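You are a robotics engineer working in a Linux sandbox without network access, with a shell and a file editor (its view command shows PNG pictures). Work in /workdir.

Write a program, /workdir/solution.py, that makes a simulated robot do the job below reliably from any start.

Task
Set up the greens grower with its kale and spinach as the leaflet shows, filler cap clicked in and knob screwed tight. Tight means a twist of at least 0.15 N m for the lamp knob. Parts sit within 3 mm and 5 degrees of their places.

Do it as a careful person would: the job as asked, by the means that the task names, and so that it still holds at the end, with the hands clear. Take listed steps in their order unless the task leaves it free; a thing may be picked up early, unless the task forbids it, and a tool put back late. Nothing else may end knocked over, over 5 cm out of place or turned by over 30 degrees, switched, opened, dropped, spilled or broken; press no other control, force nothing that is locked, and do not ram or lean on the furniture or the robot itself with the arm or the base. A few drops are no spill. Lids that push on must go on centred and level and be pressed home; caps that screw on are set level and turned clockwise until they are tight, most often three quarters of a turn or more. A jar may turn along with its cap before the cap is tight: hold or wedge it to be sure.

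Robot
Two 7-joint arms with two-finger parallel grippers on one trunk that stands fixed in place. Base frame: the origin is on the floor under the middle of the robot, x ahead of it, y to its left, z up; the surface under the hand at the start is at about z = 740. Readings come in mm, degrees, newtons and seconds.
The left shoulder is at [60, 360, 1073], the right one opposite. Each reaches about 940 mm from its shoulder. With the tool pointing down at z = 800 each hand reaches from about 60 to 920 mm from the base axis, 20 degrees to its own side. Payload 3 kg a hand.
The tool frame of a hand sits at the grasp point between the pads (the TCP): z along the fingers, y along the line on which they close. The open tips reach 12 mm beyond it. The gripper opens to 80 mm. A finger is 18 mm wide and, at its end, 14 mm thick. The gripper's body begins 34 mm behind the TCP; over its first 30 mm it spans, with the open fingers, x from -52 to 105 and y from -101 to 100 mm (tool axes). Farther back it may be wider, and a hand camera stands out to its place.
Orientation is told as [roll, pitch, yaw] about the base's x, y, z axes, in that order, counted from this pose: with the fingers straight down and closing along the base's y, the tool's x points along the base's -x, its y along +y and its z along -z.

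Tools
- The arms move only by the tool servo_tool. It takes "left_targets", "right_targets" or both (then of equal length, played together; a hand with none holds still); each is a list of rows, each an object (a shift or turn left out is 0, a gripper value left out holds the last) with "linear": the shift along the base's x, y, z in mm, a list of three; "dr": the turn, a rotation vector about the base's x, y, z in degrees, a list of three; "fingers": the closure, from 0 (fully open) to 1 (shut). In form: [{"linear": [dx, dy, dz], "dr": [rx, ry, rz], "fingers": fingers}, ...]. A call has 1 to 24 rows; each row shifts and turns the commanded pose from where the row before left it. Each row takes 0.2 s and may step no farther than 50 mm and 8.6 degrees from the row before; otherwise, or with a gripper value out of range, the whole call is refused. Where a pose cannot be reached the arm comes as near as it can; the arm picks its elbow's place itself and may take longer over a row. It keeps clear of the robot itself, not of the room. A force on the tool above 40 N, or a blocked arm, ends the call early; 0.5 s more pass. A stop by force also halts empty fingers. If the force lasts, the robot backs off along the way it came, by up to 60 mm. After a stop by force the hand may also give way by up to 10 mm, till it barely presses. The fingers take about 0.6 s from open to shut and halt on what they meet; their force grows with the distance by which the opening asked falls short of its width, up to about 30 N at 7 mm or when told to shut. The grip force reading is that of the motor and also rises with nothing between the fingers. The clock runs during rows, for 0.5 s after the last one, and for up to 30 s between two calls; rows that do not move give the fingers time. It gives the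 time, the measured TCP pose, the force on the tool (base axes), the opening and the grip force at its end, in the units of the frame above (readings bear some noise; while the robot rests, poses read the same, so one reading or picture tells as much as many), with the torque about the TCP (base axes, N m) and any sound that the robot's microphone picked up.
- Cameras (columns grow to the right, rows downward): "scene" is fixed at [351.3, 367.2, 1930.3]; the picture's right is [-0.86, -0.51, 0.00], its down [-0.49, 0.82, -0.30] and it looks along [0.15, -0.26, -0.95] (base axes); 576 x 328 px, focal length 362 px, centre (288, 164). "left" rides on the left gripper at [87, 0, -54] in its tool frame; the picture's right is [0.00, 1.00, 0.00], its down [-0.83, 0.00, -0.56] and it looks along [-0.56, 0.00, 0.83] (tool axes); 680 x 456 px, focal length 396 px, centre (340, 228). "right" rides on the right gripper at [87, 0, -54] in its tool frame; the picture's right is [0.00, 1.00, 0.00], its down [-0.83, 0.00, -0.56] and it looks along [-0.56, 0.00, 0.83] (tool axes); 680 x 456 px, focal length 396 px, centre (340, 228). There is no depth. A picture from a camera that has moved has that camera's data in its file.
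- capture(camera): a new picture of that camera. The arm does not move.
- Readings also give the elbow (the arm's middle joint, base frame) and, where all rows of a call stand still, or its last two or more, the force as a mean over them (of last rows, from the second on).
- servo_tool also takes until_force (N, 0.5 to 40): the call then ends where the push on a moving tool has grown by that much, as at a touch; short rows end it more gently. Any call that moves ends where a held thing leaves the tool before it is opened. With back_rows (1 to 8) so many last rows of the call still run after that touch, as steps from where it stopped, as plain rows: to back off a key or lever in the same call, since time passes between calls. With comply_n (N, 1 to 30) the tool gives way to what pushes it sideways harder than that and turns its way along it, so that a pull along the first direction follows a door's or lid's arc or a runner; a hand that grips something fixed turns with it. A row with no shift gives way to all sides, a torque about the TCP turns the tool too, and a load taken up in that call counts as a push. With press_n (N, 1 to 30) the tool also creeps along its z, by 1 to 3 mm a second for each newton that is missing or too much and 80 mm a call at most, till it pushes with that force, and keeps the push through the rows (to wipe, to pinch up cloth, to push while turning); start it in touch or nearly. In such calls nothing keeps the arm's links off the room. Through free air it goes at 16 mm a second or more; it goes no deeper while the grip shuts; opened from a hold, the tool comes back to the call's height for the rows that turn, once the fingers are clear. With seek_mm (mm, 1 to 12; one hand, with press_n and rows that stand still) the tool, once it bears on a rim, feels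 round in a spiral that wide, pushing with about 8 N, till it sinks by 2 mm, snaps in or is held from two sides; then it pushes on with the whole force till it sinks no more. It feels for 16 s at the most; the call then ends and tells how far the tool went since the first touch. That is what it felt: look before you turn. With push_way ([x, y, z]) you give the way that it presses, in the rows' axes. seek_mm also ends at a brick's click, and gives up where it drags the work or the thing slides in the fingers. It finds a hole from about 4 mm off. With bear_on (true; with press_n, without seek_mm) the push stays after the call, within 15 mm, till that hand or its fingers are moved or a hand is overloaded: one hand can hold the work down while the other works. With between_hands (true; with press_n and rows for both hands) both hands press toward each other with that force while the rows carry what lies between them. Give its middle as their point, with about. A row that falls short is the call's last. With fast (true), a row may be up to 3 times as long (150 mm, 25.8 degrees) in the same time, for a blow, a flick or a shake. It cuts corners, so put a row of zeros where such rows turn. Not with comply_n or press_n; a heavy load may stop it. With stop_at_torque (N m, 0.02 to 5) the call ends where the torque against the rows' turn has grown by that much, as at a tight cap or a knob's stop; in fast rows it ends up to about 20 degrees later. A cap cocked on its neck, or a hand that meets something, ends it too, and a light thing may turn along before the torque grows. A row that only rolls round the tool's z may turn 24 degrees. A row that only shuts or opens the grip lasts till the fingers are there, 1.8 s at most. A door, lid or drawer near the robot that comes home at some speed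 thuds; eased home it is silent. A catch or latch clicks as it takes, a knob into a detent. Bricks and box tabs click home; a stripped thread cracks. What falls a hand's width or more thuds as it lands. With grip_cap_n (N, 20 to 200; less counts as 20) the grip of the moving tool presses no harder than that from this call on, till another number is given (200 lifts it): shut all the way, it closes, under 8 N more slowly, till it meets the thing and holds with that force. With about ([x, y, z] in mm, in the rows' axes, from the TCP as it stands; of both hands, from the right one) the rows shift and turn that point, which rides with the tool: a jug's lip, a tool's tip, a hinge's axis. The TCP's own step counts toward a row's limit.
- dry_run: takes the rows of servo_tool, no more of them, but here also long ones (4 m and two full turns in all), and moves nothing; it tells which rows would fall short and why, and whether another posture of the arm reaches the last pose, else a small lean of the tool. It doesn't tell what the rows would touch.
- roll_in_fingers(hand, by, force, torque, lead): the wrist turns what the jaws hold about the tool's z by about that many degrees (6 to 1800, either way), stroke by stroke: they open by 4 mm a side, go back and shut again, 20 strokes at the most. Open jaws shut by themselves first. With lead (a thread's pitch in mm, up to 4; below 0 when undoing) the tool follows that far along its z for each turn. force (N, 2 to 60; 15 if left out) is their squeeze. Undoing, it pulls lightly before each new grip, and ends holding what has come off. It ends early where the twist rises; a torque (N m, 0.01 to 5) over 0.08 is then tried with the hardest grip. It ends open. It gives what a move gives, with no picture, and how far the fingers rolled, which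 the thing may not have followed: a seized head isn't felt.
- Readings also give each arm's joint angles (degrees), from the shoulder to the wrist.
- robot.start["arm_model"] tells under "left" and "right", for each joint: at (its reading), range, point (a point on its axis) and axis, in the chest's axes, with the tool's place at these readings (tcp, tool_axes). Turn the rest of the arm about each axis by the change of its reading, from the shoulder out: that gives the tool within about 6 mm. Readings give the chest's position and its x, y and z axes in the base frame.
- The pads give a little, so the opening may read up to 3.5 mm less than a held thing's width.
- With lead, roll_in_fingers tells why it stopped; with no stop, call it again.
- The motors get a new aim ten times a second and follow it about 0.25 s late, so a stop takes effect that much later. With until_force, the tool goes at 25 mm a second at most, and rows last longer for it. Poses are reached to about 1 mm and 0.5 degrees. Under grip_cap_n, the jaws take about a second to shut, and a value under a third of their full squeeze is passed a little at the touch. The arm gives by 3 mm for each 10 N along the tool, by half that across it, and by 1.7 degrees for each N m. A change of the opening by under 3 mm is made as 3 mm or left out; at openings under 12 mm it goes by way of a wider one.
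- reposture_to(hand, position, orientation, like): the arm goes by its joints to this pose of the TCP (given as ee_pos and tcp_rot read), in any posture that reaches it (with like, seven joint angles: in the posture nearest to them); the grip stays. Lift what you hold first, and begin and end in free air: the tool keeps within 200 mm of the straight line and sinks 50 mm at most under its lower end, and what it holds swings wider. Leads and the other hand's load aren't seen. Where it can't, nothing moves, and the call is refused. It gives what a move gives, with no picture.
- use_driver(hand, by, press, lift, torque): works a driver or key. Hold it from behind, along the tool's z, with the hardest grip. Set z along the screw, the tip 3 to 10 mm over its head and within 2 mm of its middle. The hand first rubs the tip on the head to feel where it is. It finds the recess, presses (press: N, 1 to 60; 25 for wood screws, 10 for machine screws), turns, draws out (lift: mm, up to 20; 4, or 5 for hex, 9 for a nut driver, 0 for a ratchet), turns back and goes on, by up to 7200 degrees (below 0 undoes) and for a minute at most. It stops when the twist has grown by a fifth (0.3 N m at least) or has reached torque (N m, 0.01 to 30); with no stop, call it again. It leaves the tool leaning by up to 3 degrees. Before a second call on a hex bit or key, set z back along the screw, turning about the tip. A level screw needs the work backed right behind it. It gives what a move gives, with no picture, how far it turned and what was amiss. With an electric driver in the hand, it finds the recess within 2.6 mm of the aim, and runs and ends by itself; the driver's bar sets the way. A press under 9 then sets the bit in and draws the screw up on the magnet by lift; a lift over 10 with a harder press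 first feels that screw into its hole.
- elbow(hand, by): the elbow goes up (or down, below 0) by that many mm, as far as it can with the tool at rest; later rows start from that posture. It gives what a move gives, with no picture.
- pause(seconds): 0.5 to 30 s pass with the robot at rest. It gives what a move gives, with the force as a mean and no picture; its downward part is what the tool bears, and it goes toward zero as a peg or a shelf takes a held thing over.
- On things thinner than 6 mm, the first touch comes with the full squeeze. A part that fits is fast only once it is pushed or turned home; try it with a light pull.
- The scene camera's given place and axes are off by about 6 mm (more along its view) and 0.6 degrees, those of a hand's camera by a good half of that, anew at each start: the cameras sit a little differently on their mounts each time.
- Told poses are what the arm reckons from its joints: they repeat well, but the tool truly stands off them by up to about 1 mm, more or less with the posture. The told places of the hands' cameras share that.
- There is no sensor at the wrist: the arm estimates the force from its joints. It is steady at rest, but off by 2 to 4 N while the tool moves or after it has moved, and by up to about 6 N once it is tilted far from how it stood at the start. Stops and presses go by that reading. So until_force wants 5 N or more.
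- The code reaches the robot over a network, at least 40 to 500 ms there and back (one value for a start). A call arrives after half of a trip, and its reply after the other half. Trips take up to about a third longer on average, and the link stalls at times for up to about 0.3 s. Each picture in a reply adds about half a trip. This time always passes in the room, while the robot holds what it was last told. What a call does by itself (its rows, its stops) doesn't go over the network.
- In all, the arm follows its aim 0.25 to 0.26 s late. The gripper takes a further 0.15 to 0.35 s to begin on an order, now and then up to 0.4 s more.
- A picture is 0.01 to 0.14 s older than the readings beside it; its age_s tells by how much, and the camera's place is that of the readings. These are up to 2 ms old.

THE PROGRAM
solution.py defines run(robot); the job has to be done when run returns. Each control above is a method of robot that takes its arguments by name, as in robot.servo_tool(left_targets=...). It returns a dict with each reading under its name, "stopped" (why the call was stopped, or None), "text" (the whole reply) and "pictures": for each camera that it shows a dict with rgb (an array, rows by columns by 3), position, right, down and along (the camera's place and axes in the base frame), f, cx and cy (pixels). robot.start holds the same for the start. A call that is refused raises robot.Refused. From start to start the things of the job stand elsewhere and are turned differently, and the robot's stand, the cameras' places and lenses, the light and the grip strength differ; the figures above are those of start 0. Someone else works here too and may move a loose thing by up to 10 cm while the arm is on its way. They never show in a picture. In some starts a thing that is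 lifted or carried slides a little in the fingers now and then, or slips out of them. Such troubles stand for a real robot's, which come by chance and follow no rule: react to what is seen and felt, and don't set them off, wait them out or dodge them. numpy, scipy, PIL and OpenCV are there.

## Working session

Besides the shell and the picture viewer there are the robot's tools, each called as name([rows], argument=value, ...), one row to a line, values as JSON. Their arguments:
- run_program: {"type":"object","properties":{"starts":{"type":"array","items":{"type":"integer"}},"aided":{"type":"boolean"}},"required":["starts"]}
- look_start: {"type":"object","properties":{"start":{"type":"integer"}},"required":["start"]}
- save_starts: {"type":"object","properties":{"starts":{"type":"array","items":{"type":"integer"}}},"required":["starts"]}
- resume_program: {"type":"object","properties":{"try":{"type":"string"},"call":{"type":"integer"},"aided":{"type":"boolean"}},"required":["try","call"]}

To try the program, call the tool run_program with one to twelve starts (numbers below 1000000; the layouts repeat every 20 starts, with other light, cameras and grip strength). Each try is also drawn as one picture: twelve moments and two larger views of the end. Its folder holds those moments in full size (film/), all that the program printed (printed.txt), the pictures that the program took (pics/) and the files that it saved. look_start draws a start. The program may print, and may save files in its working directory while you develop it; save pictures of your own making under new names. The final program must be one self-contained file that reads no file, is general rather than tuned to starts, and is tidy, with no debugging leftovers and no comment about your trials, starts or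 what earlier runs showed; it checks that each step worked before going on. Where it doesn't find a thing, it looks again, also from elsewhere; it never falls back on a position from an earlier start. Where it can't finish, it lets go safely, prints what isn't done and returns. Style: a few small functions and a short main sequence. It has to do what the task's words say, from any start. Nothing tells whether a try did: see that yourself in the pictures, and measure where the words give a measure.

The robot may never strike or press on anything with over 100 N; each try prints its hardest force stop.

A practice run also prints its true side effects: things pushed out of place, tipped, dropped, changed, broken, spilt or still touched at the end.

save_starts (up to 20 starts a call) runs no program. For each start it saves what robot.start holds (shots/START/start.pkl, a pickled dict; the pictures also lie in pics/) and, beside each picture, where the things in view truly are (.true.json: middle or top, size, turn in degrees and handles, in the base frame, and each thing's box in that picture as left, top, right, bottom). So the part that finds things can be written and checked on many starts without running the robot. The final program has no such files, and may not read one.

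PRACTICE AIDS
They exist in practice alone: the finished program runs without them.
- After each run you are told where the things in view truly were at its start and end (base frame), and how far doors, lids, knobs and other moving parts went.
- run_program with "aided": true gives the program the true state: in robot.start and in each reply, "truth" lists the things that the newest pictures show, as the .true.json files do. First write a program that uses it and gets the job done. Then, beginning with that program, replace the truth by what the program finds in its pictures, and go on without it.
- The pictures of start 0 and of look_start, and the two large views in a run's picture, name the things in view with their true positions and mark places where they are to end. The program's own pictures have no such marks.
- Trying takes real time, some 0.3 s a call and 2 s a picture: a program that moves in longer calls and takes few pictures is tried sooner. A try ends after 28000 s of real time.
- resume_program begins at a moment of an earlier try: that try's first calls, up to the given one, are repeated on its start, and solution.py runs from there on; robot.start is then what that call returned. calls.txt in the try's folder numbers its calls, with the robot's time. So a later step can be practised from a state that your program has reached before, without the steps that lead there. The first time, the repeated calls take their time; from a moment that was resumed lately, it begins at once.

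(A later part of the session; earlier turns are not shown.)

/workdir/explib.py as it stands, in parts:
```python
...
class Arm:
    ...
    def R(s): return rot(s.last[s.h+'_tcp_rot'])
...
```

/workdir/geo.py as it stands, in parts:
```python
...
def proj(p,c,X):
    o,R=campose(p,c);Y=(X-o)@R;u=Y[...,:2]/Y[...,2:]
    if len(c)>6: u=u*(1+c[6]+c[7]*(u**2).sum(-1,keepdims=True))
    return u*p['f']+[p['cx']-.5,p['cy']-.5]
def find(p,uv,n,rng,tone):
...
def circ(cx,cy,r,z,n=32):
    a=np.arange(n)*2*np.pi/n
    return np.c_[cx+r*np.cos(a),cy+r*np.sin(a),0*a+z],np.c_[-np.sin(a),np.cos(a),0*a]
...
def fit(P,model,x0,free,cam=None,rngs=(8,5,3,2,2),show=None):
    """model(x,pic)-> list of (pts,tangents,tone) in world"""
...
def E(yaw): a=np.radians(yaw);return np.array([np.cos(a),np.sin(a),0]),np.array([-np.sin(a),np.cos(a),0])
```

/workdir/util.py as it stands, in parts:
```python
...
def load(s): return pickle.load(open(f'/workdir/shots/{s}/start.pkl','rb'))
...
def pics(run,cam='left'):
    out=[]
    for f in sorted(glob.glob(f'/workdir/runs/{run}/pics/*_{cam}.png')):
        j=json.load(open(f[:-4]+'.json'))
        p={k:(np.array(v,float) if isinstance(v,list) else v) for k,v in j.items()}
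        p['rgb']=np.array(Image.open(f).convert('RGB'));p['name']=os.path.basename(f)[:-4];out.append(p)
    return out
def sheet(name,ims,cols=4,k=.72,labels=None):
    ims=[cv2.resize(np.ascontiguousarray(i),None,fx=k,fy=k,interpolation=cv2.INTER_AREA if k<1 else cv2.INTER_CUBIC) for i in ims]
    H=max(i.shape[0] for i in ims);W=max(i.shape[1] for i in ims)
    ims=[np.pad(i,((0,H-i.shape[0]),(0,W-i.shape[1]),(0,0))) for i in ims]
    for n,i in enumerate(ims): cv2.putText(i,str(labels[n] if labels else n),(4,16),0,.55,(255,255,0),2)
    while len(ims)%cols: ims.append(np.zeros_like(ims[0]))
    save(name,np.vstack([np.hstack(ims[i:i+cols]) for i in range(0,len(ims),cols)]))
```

View /workdir/v/a.png

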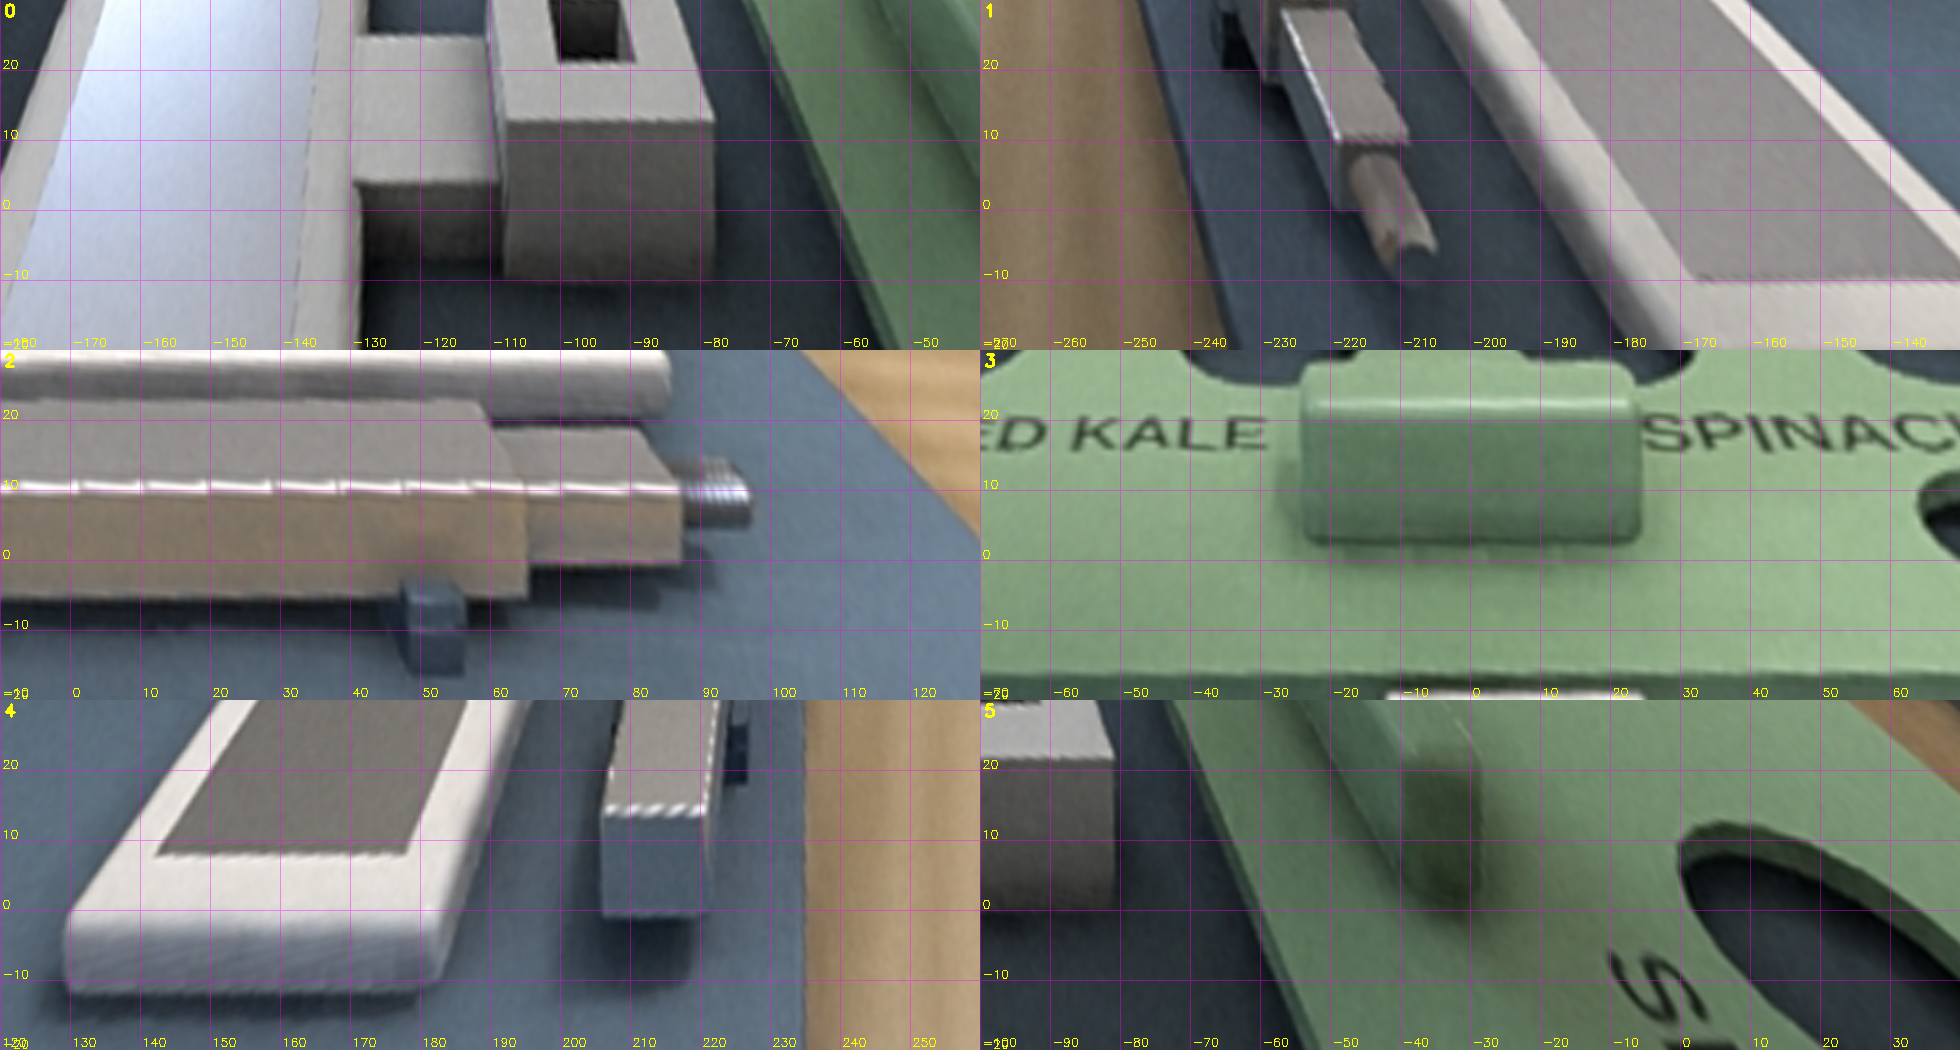

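View /workdir/v/b.png

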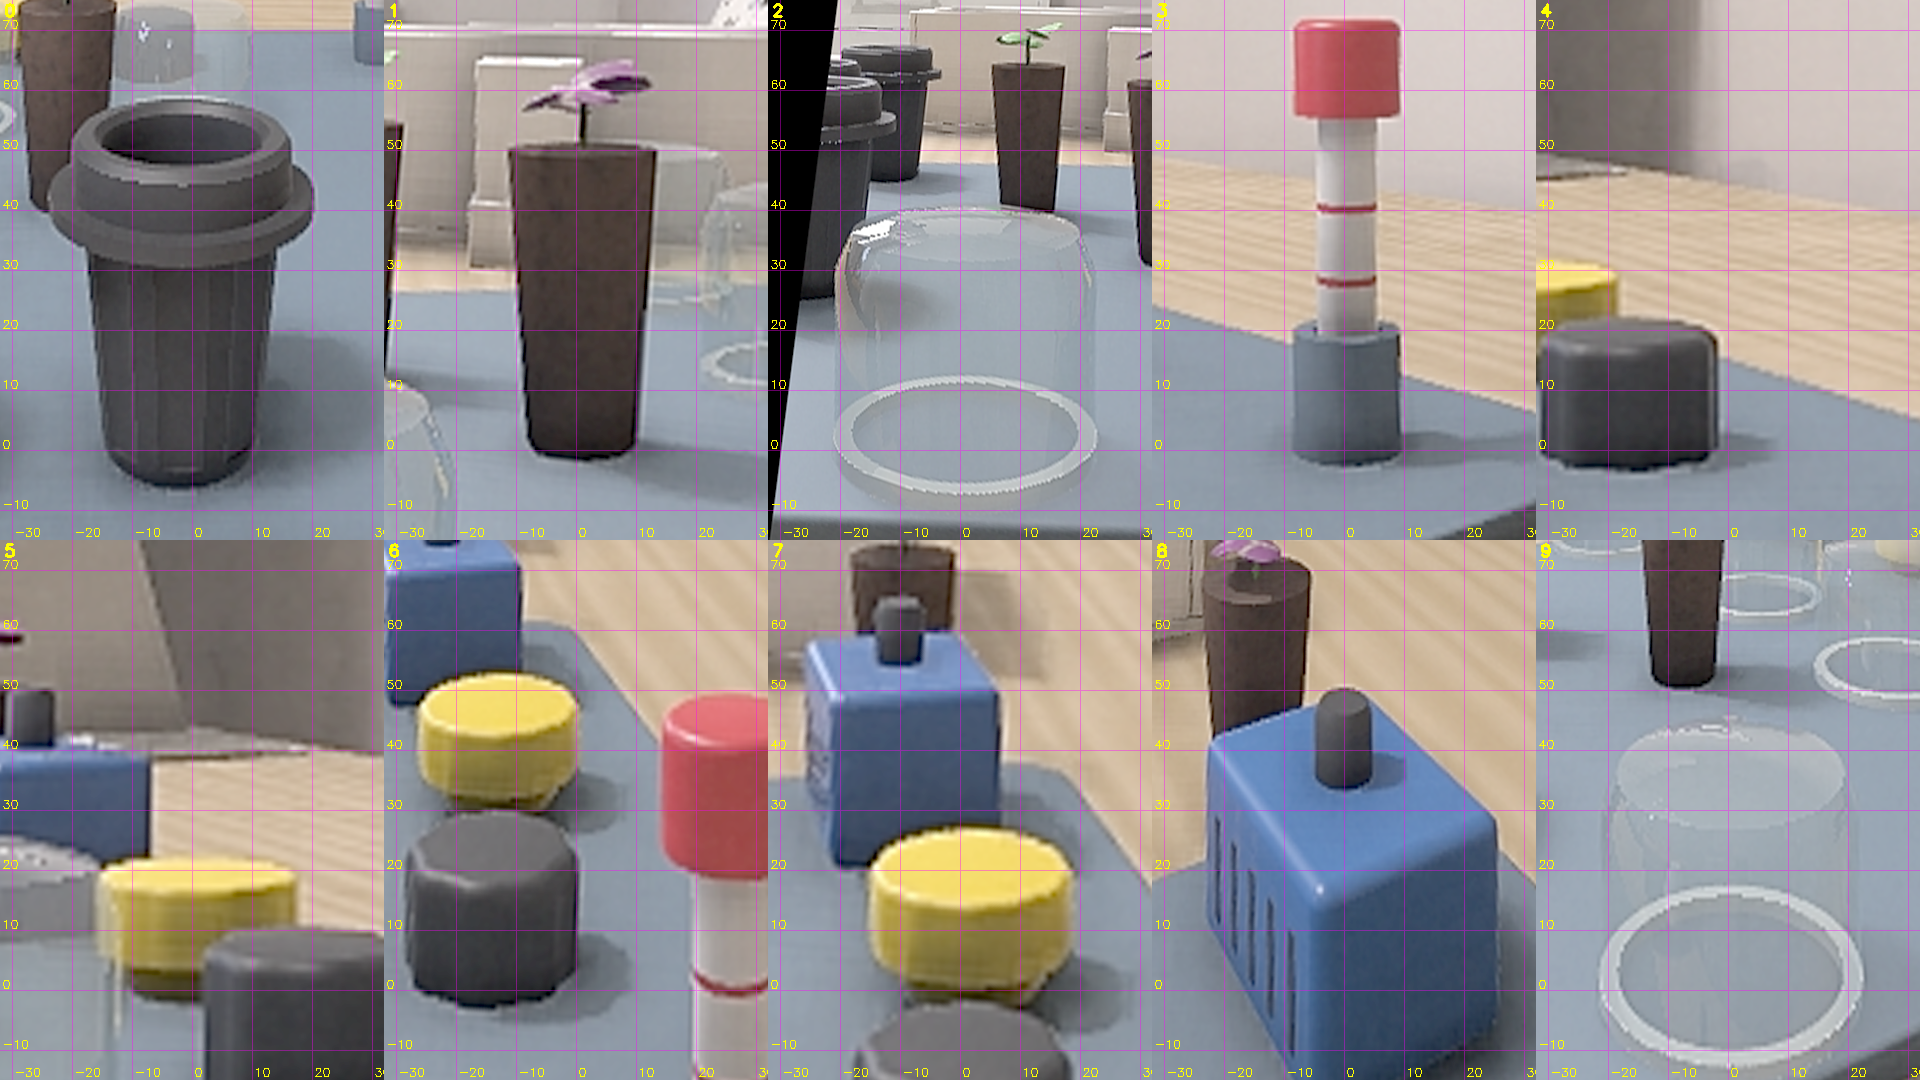

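```bash
cd /workdir; cat >> geo.py <<'E'
def lathe(*prof,n=40):
    a=np.arange(n)*2*np.pi/n
    return np.vstack([np.c_[r*np.cos(a),r*np.sin(a),0*a+z] for r,z in prof])
def box(x0,x1,y0,y1,z0,z1): return np.array([[a,b,c] for a in(x0,x1) for b in(y0,y1) for c in(z0,z1)],float)
def pose6(x,V): return V@Rot.from_euler('xyz',[x.get('rx',0),x.get('ry',0),x.get('yaw',0)],degrees=True).as_matrix().T+[x['x'],x['y'],x['z']]
def silfit(P,model,x0,free,c,tone,rngs=(8,5,3,2,2),show=None):
    x=dict(x0);tone=np.array(tone,float)
    for rng in rngs:
        obs=[];pcs=[pose6(x,v) for v in model(x)];off=np.cumsum([0]+[len(v) for v in pcs]);V=np.vstack(pcs)
        for p in P:
            U=proj(p,c,V);H=[o+cv2.convexHull(U[o:e].astype(np.float32),returnPoints=False)[:,0] for o,e in zip(off,off[1:])]
            I=[];J=[];W=[]
            for k,h in enumerate(H):
                for i,j in zip(h,np.roll(h,-1)):
                    m=max(1,int(np.linalg.norm(U[i]-U[j])/3))
                    for w in (np.arange(m)+.5)/m:
                        u=proj(p,c,V[i]*(1-w)+V[j]*w)
                        if all(cv2.pointPolygonTest(U[g].astype(np.float32),tuple(map(float,u)),True)<-1.5 for kk,g in enumerate(H) if kk!=k): I.append(i);J.append(j);W.append(w)
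            W=np.array(W)[:,None];uv=proj(p,c,V[I]*(1-W)+V[J]*W);t=U[J]-U[I];t/=np.linalg.norm(t,axis=1)[:,None];n=np.c_[t[:,1],-t[:,0]]
            d,g=find(p,uv,n,rng,np.tile(tone,(len(uv),1)));obs.append((I,J,W,uv+n*d[:,None],n,g,uv))
        def res(v,split=False):
            y=dict(x,**dict(zip(free,v)));V=pose6(y,np.vstack(model(y)))
            r=[((proj(p,c,V[I]*(1-W)+V[J]*W)-q)*n).sum(1)[g] for p,(I,J,W,q,n,g,_) in zip(P,obs)]
            return r if split else np.concatenate(r+[(v-np.array([x0[k] for k in free]))*.05])
        s=least_squares(res,[x[k] for k in free],loss='cauchy',f_scale=rng/4,max_nfev=15);x.update(zip(free,s.x))
    print({k:round(float(x[k]),2) for k in free});print('   med',[round(float(np.median(abs(r))),2) for r in res(s.x,True) if len(r)])
    if show is not None:
        for p,o in list(zip(P,obs))[:4]:
            m=o[-1].mean(0);h=np.ptp(o[-1],axis=0).max()*.6;k=120/h
            im=cv2.warpAffine(p['rgb'],np.array([[k,0,120-k*m[0]],[0,k,120-k*m[1]]]),(240,240),flags=cv2.INTER_CUBIC)
            for u in o[-1]: cv2.circle(im,tuple(np.round(((u-m)*k+120)*4).astype(int)),4,(255,0,0),-1,cv2.LINE_AA,2)
            show.append(im)
    return x
E
cat > m3.py <<'E'
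from geo import *
cal=pickle.load(open('cal1.pkl','rb'));S=[]
x=cal['right'][0];c=np.array([x['c%d'%i] for i in range(8)]);P=pics('005_start17','right');sel=lambda *a:[P[i] for i in a]
K=(-1,-1,-1)
def F(name,views,model,x0,fixed,tone,**k):
    print(name);return silfit(views,model,x0,[a for a in x0 if a not in fixed],c,tone,show=S,**k)
F('basket',sel(18,19,20,26,28,29,30,27,7,8),lambda x:[lathe((x['r0']-2,0),(x['r0'],2),(x['r1'],40)),lathe((x['rf'],x['f0']),(x['rf'],x['f1'])),lathe((x['rc'],43),(x['rc'],x['h']))],dict(x=543,y=-226,z=748,r0=12.5,r1=16.2,rf=22,f0=40,f1=43,rc=18.2,h=52),[],K)
F('lying basket',sel(21,22,23,19),lambda x:[lathe((x['r0']-2,0),(x['r0'],2),(x['r1'],40)),lathe((x['rf'],x['f0']),(x['rf'],x['f1'])),lathe((x['rc'],43),(x['rc'],x['h']))],dict(x=503,y=-343,z=752,ry=78,yaw=-150,r0=12.5,r1=16.2,rf=22,f0=40,f1=43,rc=18.2,h=52),['f0'],K,rngs=(20,14,8,5,3,2))
F('plug',sel(32,16,20,27,29,13),lambda x:[lathe((x['r0']-1.5,0),(x['r0'],1.5),(x['r1'],50))],dict(x=639,y=-197,z=748,r0=9.5,r1=12.3),[],K)
F('knob',sel(12,14,15,17,16,13,10),lambda x:[lathe((x['r'],0),(x['r'],x['h']-1),(x['r']-1,x['h']))],dict(x=750,y=-232,z=748,r=15,h=20),[],K,rngs=(20,14,8,5,3,2))
F('cap',sel(12,14,15,11,16,13,10),lambda x:[lathe((x['r0'],0),(x['r0'],8)),lathe((x['r'],x['h0']),(x['r'],x['h']-1),(x['r']-1,x['h']))],dict(x=763,y=-154,z=748,r=17,r0=12,h0=7,h=20),['z'],(1,1,-1),rngs=(14,8,5,3,2))
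F('gauge',sel(15,17,16,24,25,12,32),lambda x:[lathe((x['r'],x['h0']),(x['r'],x['h']-1),(x['r']-1,x['h']))],dict(x=763,y=-298,z=748,r=9,h0=56,h=72),['z'],(1,-1,0))
F('pump',sel(10,11,12,13,14),lambda x:[box(-x['a'],x['a'],-x['b'],x['b'],0,x['h']),lathe((x['r'],34),(x['r'],x['h2']))+[x['nx'],x['ny'],0]],dict(x=763,y=-82,z=748,yaw=-90,a=22,b=17,h=34,r=4.5,h2=46,nx=0,ny=0),[],(0,0,0))
print('dome ring');fit(sel(26,28,20,27,6),lambda x,p:[(*circ(x['x'],x['y'],x['ro'],x['z'],60),np.ones(3)),(*circ(x['x'],x['y'],x['ri'],x['z'],60),-np.ones(3))],dict(x=588,y=-311,z=751,ro=22,ri=19),['x','y','z','ro','ri'],c,rngs=(4,3,2))
print('basket top');fit(sel(19,26,28,29,30),lambda x,p:[(*circ(x['x'],x['y'],x['ri'],x['z'],60),-np.ones(3))],dict(x=543,y=-226,z=800,ri=14),['x','y','z','ri'],c,rngs=(4,3,2))
x=cal['left'][0];c=np.array([x['c%d'%i] for i in range(8)]);P=pics('003_start0','left')
ex,ey=E(-85.126);o=np.array([721.387,419.858,0])
p=o-ey*214-ex*106
F('post',sel(19,20,21,25,28,18,26,27,22),lambda x:[box(0,x['l1'],-x['a'],x['a'],-x['a'],x['a']),box(100,x['l2'],-x['b'],x['b'],-x['b'],x['b']),lathe((x['r'],190),(x['r'],x['l3']))[:,[2,0,1]]],dict(x=p[0],y=p[1],z=764,yaw=-85.1,ry=0,rx=0,a=8,b=5.5,l1=170,l2=194,l3=204,r=3),[],(0,0,0))
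p=o-ey*93
F('lamp',sel(19,20,21,23,18,26,27,24,14),lambda x:[box(-15,15,-15,15,0,x['h']),box(-x['n'],x['n'],-45,0,x['n0'],x['n1']),box(-x['a'],x['a'],x['y0'],x['y1'],x['z0'],x['z1'])],dict(x=p[0],y=p[1],z=748,yaw=-85.1,h=24,n=11,n0=0,n1=12,a=108,y0=-90,y1=-37,z0=0,z1=12),[],(1,1,1))
sheet('a',S,8,1)
E
python3 m3.py
```

```text
basket
{'x': 544.77, 'y': -223.98, 'z': 747.28, 'r0': 12.64, 'r1': 16.56, 'rf': 21.97, 'f0': 41.05, 'f1': 44.61, 'rc': 17.72, 'h': 52.81}
   med [0.34, 0.15, 0.62, 0.55, 0.47, 0.87, 0.17, 0.52, 0.35, 0.14]
lying basket
{'x': 500.08, 'y': -336.29, 'z': 753.22, 'ry': 78.54, 'yaw': -133.22, 'r0': 12.99, 'r1': 17.07, 'rf': 21.95, 'f1': 43.27, 'rc': 17.93, 'h': 51.98}
   med [0.3, 0.36, 0.22, 0.73]
plug
{'x': 640.66, 'y': -195.37, 'z': 747.89, 'r0': 9.26, 'r1': 12.62}
   med [0.51, 0.52, 0.35, 0.18, 0.15, 1.35]
knob
{'x': 750.74, 'y': -213.83, 'z': 748.4, 'r': 14.73, 'h': 18.56}
   med [0.6, 0.76, 0.55, 0.69, 0.43, 0.53, 0.89]
cap
{'x': 764.61, 'y': -151.87, 'r': 16.88, 'r0': 11.48, 'h0': 7.3, 'h': 20.11}
   med [0.36, 0.38, 0.97, 0.49, 0.32, 0.3, 0.41]
gauge
{'x': 765.06, 'y': -296.12, 'r': 8.9, 'h0': 56.14, 'h': 71.86}
   med [0.2, 0.65, 0.48, 0.48, 0.28, 0.87, 0.51]
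pump
{'x': 764.4, 'y': -79.92, 'z': 749.57, 'yaw': -90.35, 'a': 21.47, 'b': 16.09, 'h': 32.2, 'r': 4.16, 'h2': 45.37, 'nx': 0.27, 'ny': -0.25}
   med [0.46, 0.48, 0.41, 0.26, 0.38]
dome ring
{'x': 589.829, 'y': -309.239, 'z': 750.587, 'ro': 22.031, 'ri': 18.842}
med [0.88, 0.15, 0.51, 0.28, 0.21]
basket top
{'x': 543.076, 'y': -226.152, 'z': 801.388, 'ri': 14.203}
med [0.59, 0.53, 0.6, 1.05, 0.69]
post
{'x': 500.32, 'y': 505.95, 'z': 762.63, 'yaw': -85.12, 'ry': -0.01, 'rx': -1.0, 'a': 7.85, 'b': 5.45, 'l1': 169.28, 'l2': 192.69, 'l3': 205.64, 'r': 0.46}
   med [0.23, 0.16, 0.28, 0.1, 0.52, 0.2, 0.29, 0.28, 0.2]
lamp
{'x': 628.77, 'y': 411.85, 'z': 748.31, 'yaw': -85.12, 'h': 23.41, 'n': 11.97, 'n0': 0.3, 'n1': 11.31, 'a': 109.93, 'y0': -89.92, 'y1': -36.04, 'z0': 1.48, 'z1': 9.59}
   med [0.1, 0.14, 0.23, 0.14, 0.17, 0.2, 0.42, 0.44, 0.21]
```

View /workdir/v/a.png

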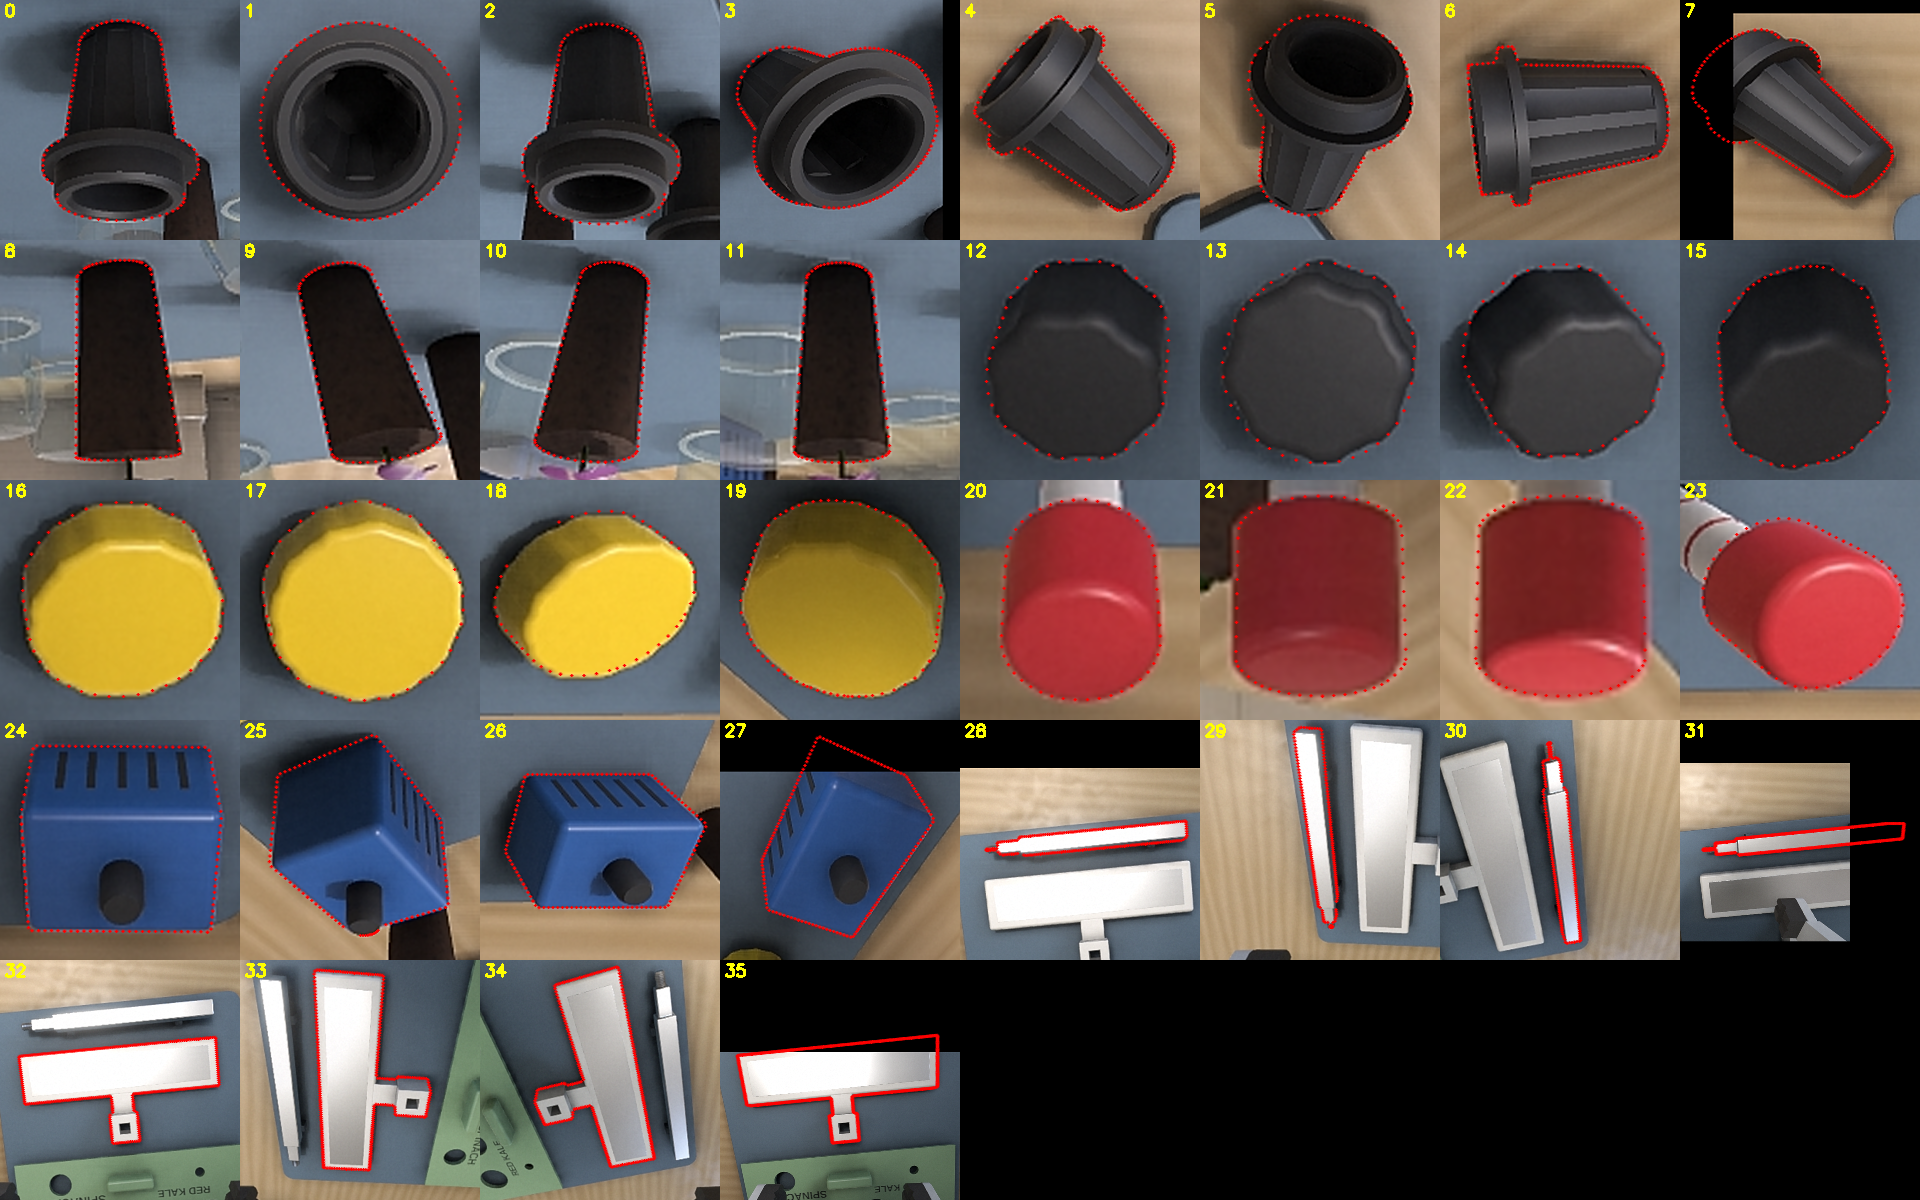

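```bash
cd /workdir; cat > m4.py <<'E'
from geo import *
def ray(s,u,v):
    p=load(s)['pictures']['scene'];d=p['along']+p['right']*(u-p['cx'])/p['f']+p['down']*(v-p['cy'])/p['f'];return p['position'],d/np.linalg.norm(d)
def tri(*r):
    A=sum(np.eye(3)-np.outer(d,d) for o,d in r);b=sum((np.eye(3)-np.outer(d,d))@o for o,d in r);return np.linalg.solve(A,b).round()
def at(s,u,v,z=740): o,d=ray(s,u,v);return (o+d*(z-o[2])/d[2]).round()
print('shelf corner',tri(ray(14,40,155),ray(13,121,40)))
print('table 12',[at(12,*u) for u in((28,313),(532,297),(482,12),(52,100))])
print('table 15',[at(15,*u) for u in((68,264),(500,248),(452,8))])
print('table 8',[at(8,*u) for u in((80,226),(450,268),(463,80))])
print('table 13',[at(13,*u) for u in((104,228),(298,312),(405,140))])
R0=np.diag([-1.,1,-1])
for s in range(0,20,4):
    d=load(s)
    for h in('left','right'):
        p=d['pictures'][h];R=Rot.from_euler('xyz',d[h+'_tcp_rot'],degrees=True).as_matrix()@R0
        print(s,h,(R.T@(p['position']-d[h+'_ee_pos'])).round(1),(R.T@p['along']).round(4),(R.T@p['right']).round(4))
cal=pickle.load(open('cal1.pkl','rb'))
x=cal['left'][0];c=np.array([x['c%d'%i] for i in range(8)]);P=pics('003_start0','left')
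def frame(x):
    a,b,w,y,z0,z1=[x[k] for k in 'a b w cy z0 z1'.split()]
    return [box(-a-w,a+w,y+b,y+b+w,z0,z1),box(-a-w,a+w,y-b-w,y-b,z0,z1),box(a,a+w,y-b-w,y+b+w,z0,z1),box(-a-w,-a,y-b-w,y+b+w,z0,z1)]
silfit([P[i] for i in(1,2,3,4,5,8,9,10,11)],frame,dict({k:x[k] for k in('x','y','z','yaw')},a=22.6,b=17.6,w=3,cy=-26,z0=4,z1=12),'a b w cy z0 z1'.split(),c,(-1,-1,-1),rngs=(5,3,2,2))
E
python3 m4.py
```

```text
shelf corner [ 678.  635. 1470.]
table 12 [array([198., 787., 740.]), array([ 173., -434.,  740.]), array([ 963., -441.,  740.]), array([751., 776., 740.])]
table 15 [array([254., 730., 740.]), array([ 244., -488.,  740.]), array([ 984., -436.,  740.])]
table 8 [array([234., 779., 740.]), array([ 382., -462.,  740.]), array([1076., -430.,  740.])]
table 13 [array([959., 643., 740.]), array([165., 638., 740.]), array([ 179., -515.,  740.])]
0 left [ 86.3   0.  -53.3] [-5.615e-01  2.000e-04  8.274e-01] [ 0.e+00  1.e+00 -2.e-04]
0 right [ 87.5   0.3 -53.5] [-5.616e-01 -3.000e-04  8.273e-01] [3.e-04 1.e+00 6.e-04]
4 left [ 86.4  -0.9 -53.5] [-0.5617 -0.0015  0.8273] [-0.001  1.     0.001]
4 right [ 87.1   0.6 -53.8] [-5.610e-01 -7.000e-04  8.279e-01] [-6.e-04  1.e+00  5.e-04]
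8 left [ 86.1   0.7 -53.5] [-0.5625 -0.0017  0.8268] [-0.001   1.      0.0015]
8 right [ 86.7  -1.  -53.5] [-5.634e-01 -7.000e-04  8.263e-01] [-4.e-04  1.e+00  5.e-04]
12 left [ 87.1  -0.7 -53.5] [-5.630e-01 -2.000e-04  8.265e-01] [3.e-04 1.e+00 4.e-04]
12 right [ 86.    1.  -53.6] [-0.5624 -0.001   0.8268] [-5.e-04  1.e+00  9.e-04]
16 left [ 87.4   0.7 -53.5] [-5.622e-01  3.000e-04  8.270e-01] [1.e-03 1.e+00 3.e-04]
16 right [ 85.4  -0.3 -53.9] [-0.5621  0.      0.8271] [1.e-03 1.e+00 6.e-04]
{'a': 23.01, 'b': 18.08, 'w': 2.86, 'cy': -24.96, 'z0': 8.42, 'z1': 14.53}
   med [0.42, 0.34, 0.29, 0.18, 0.14, 0.1, 0.49, 0.35, 0.12]
```

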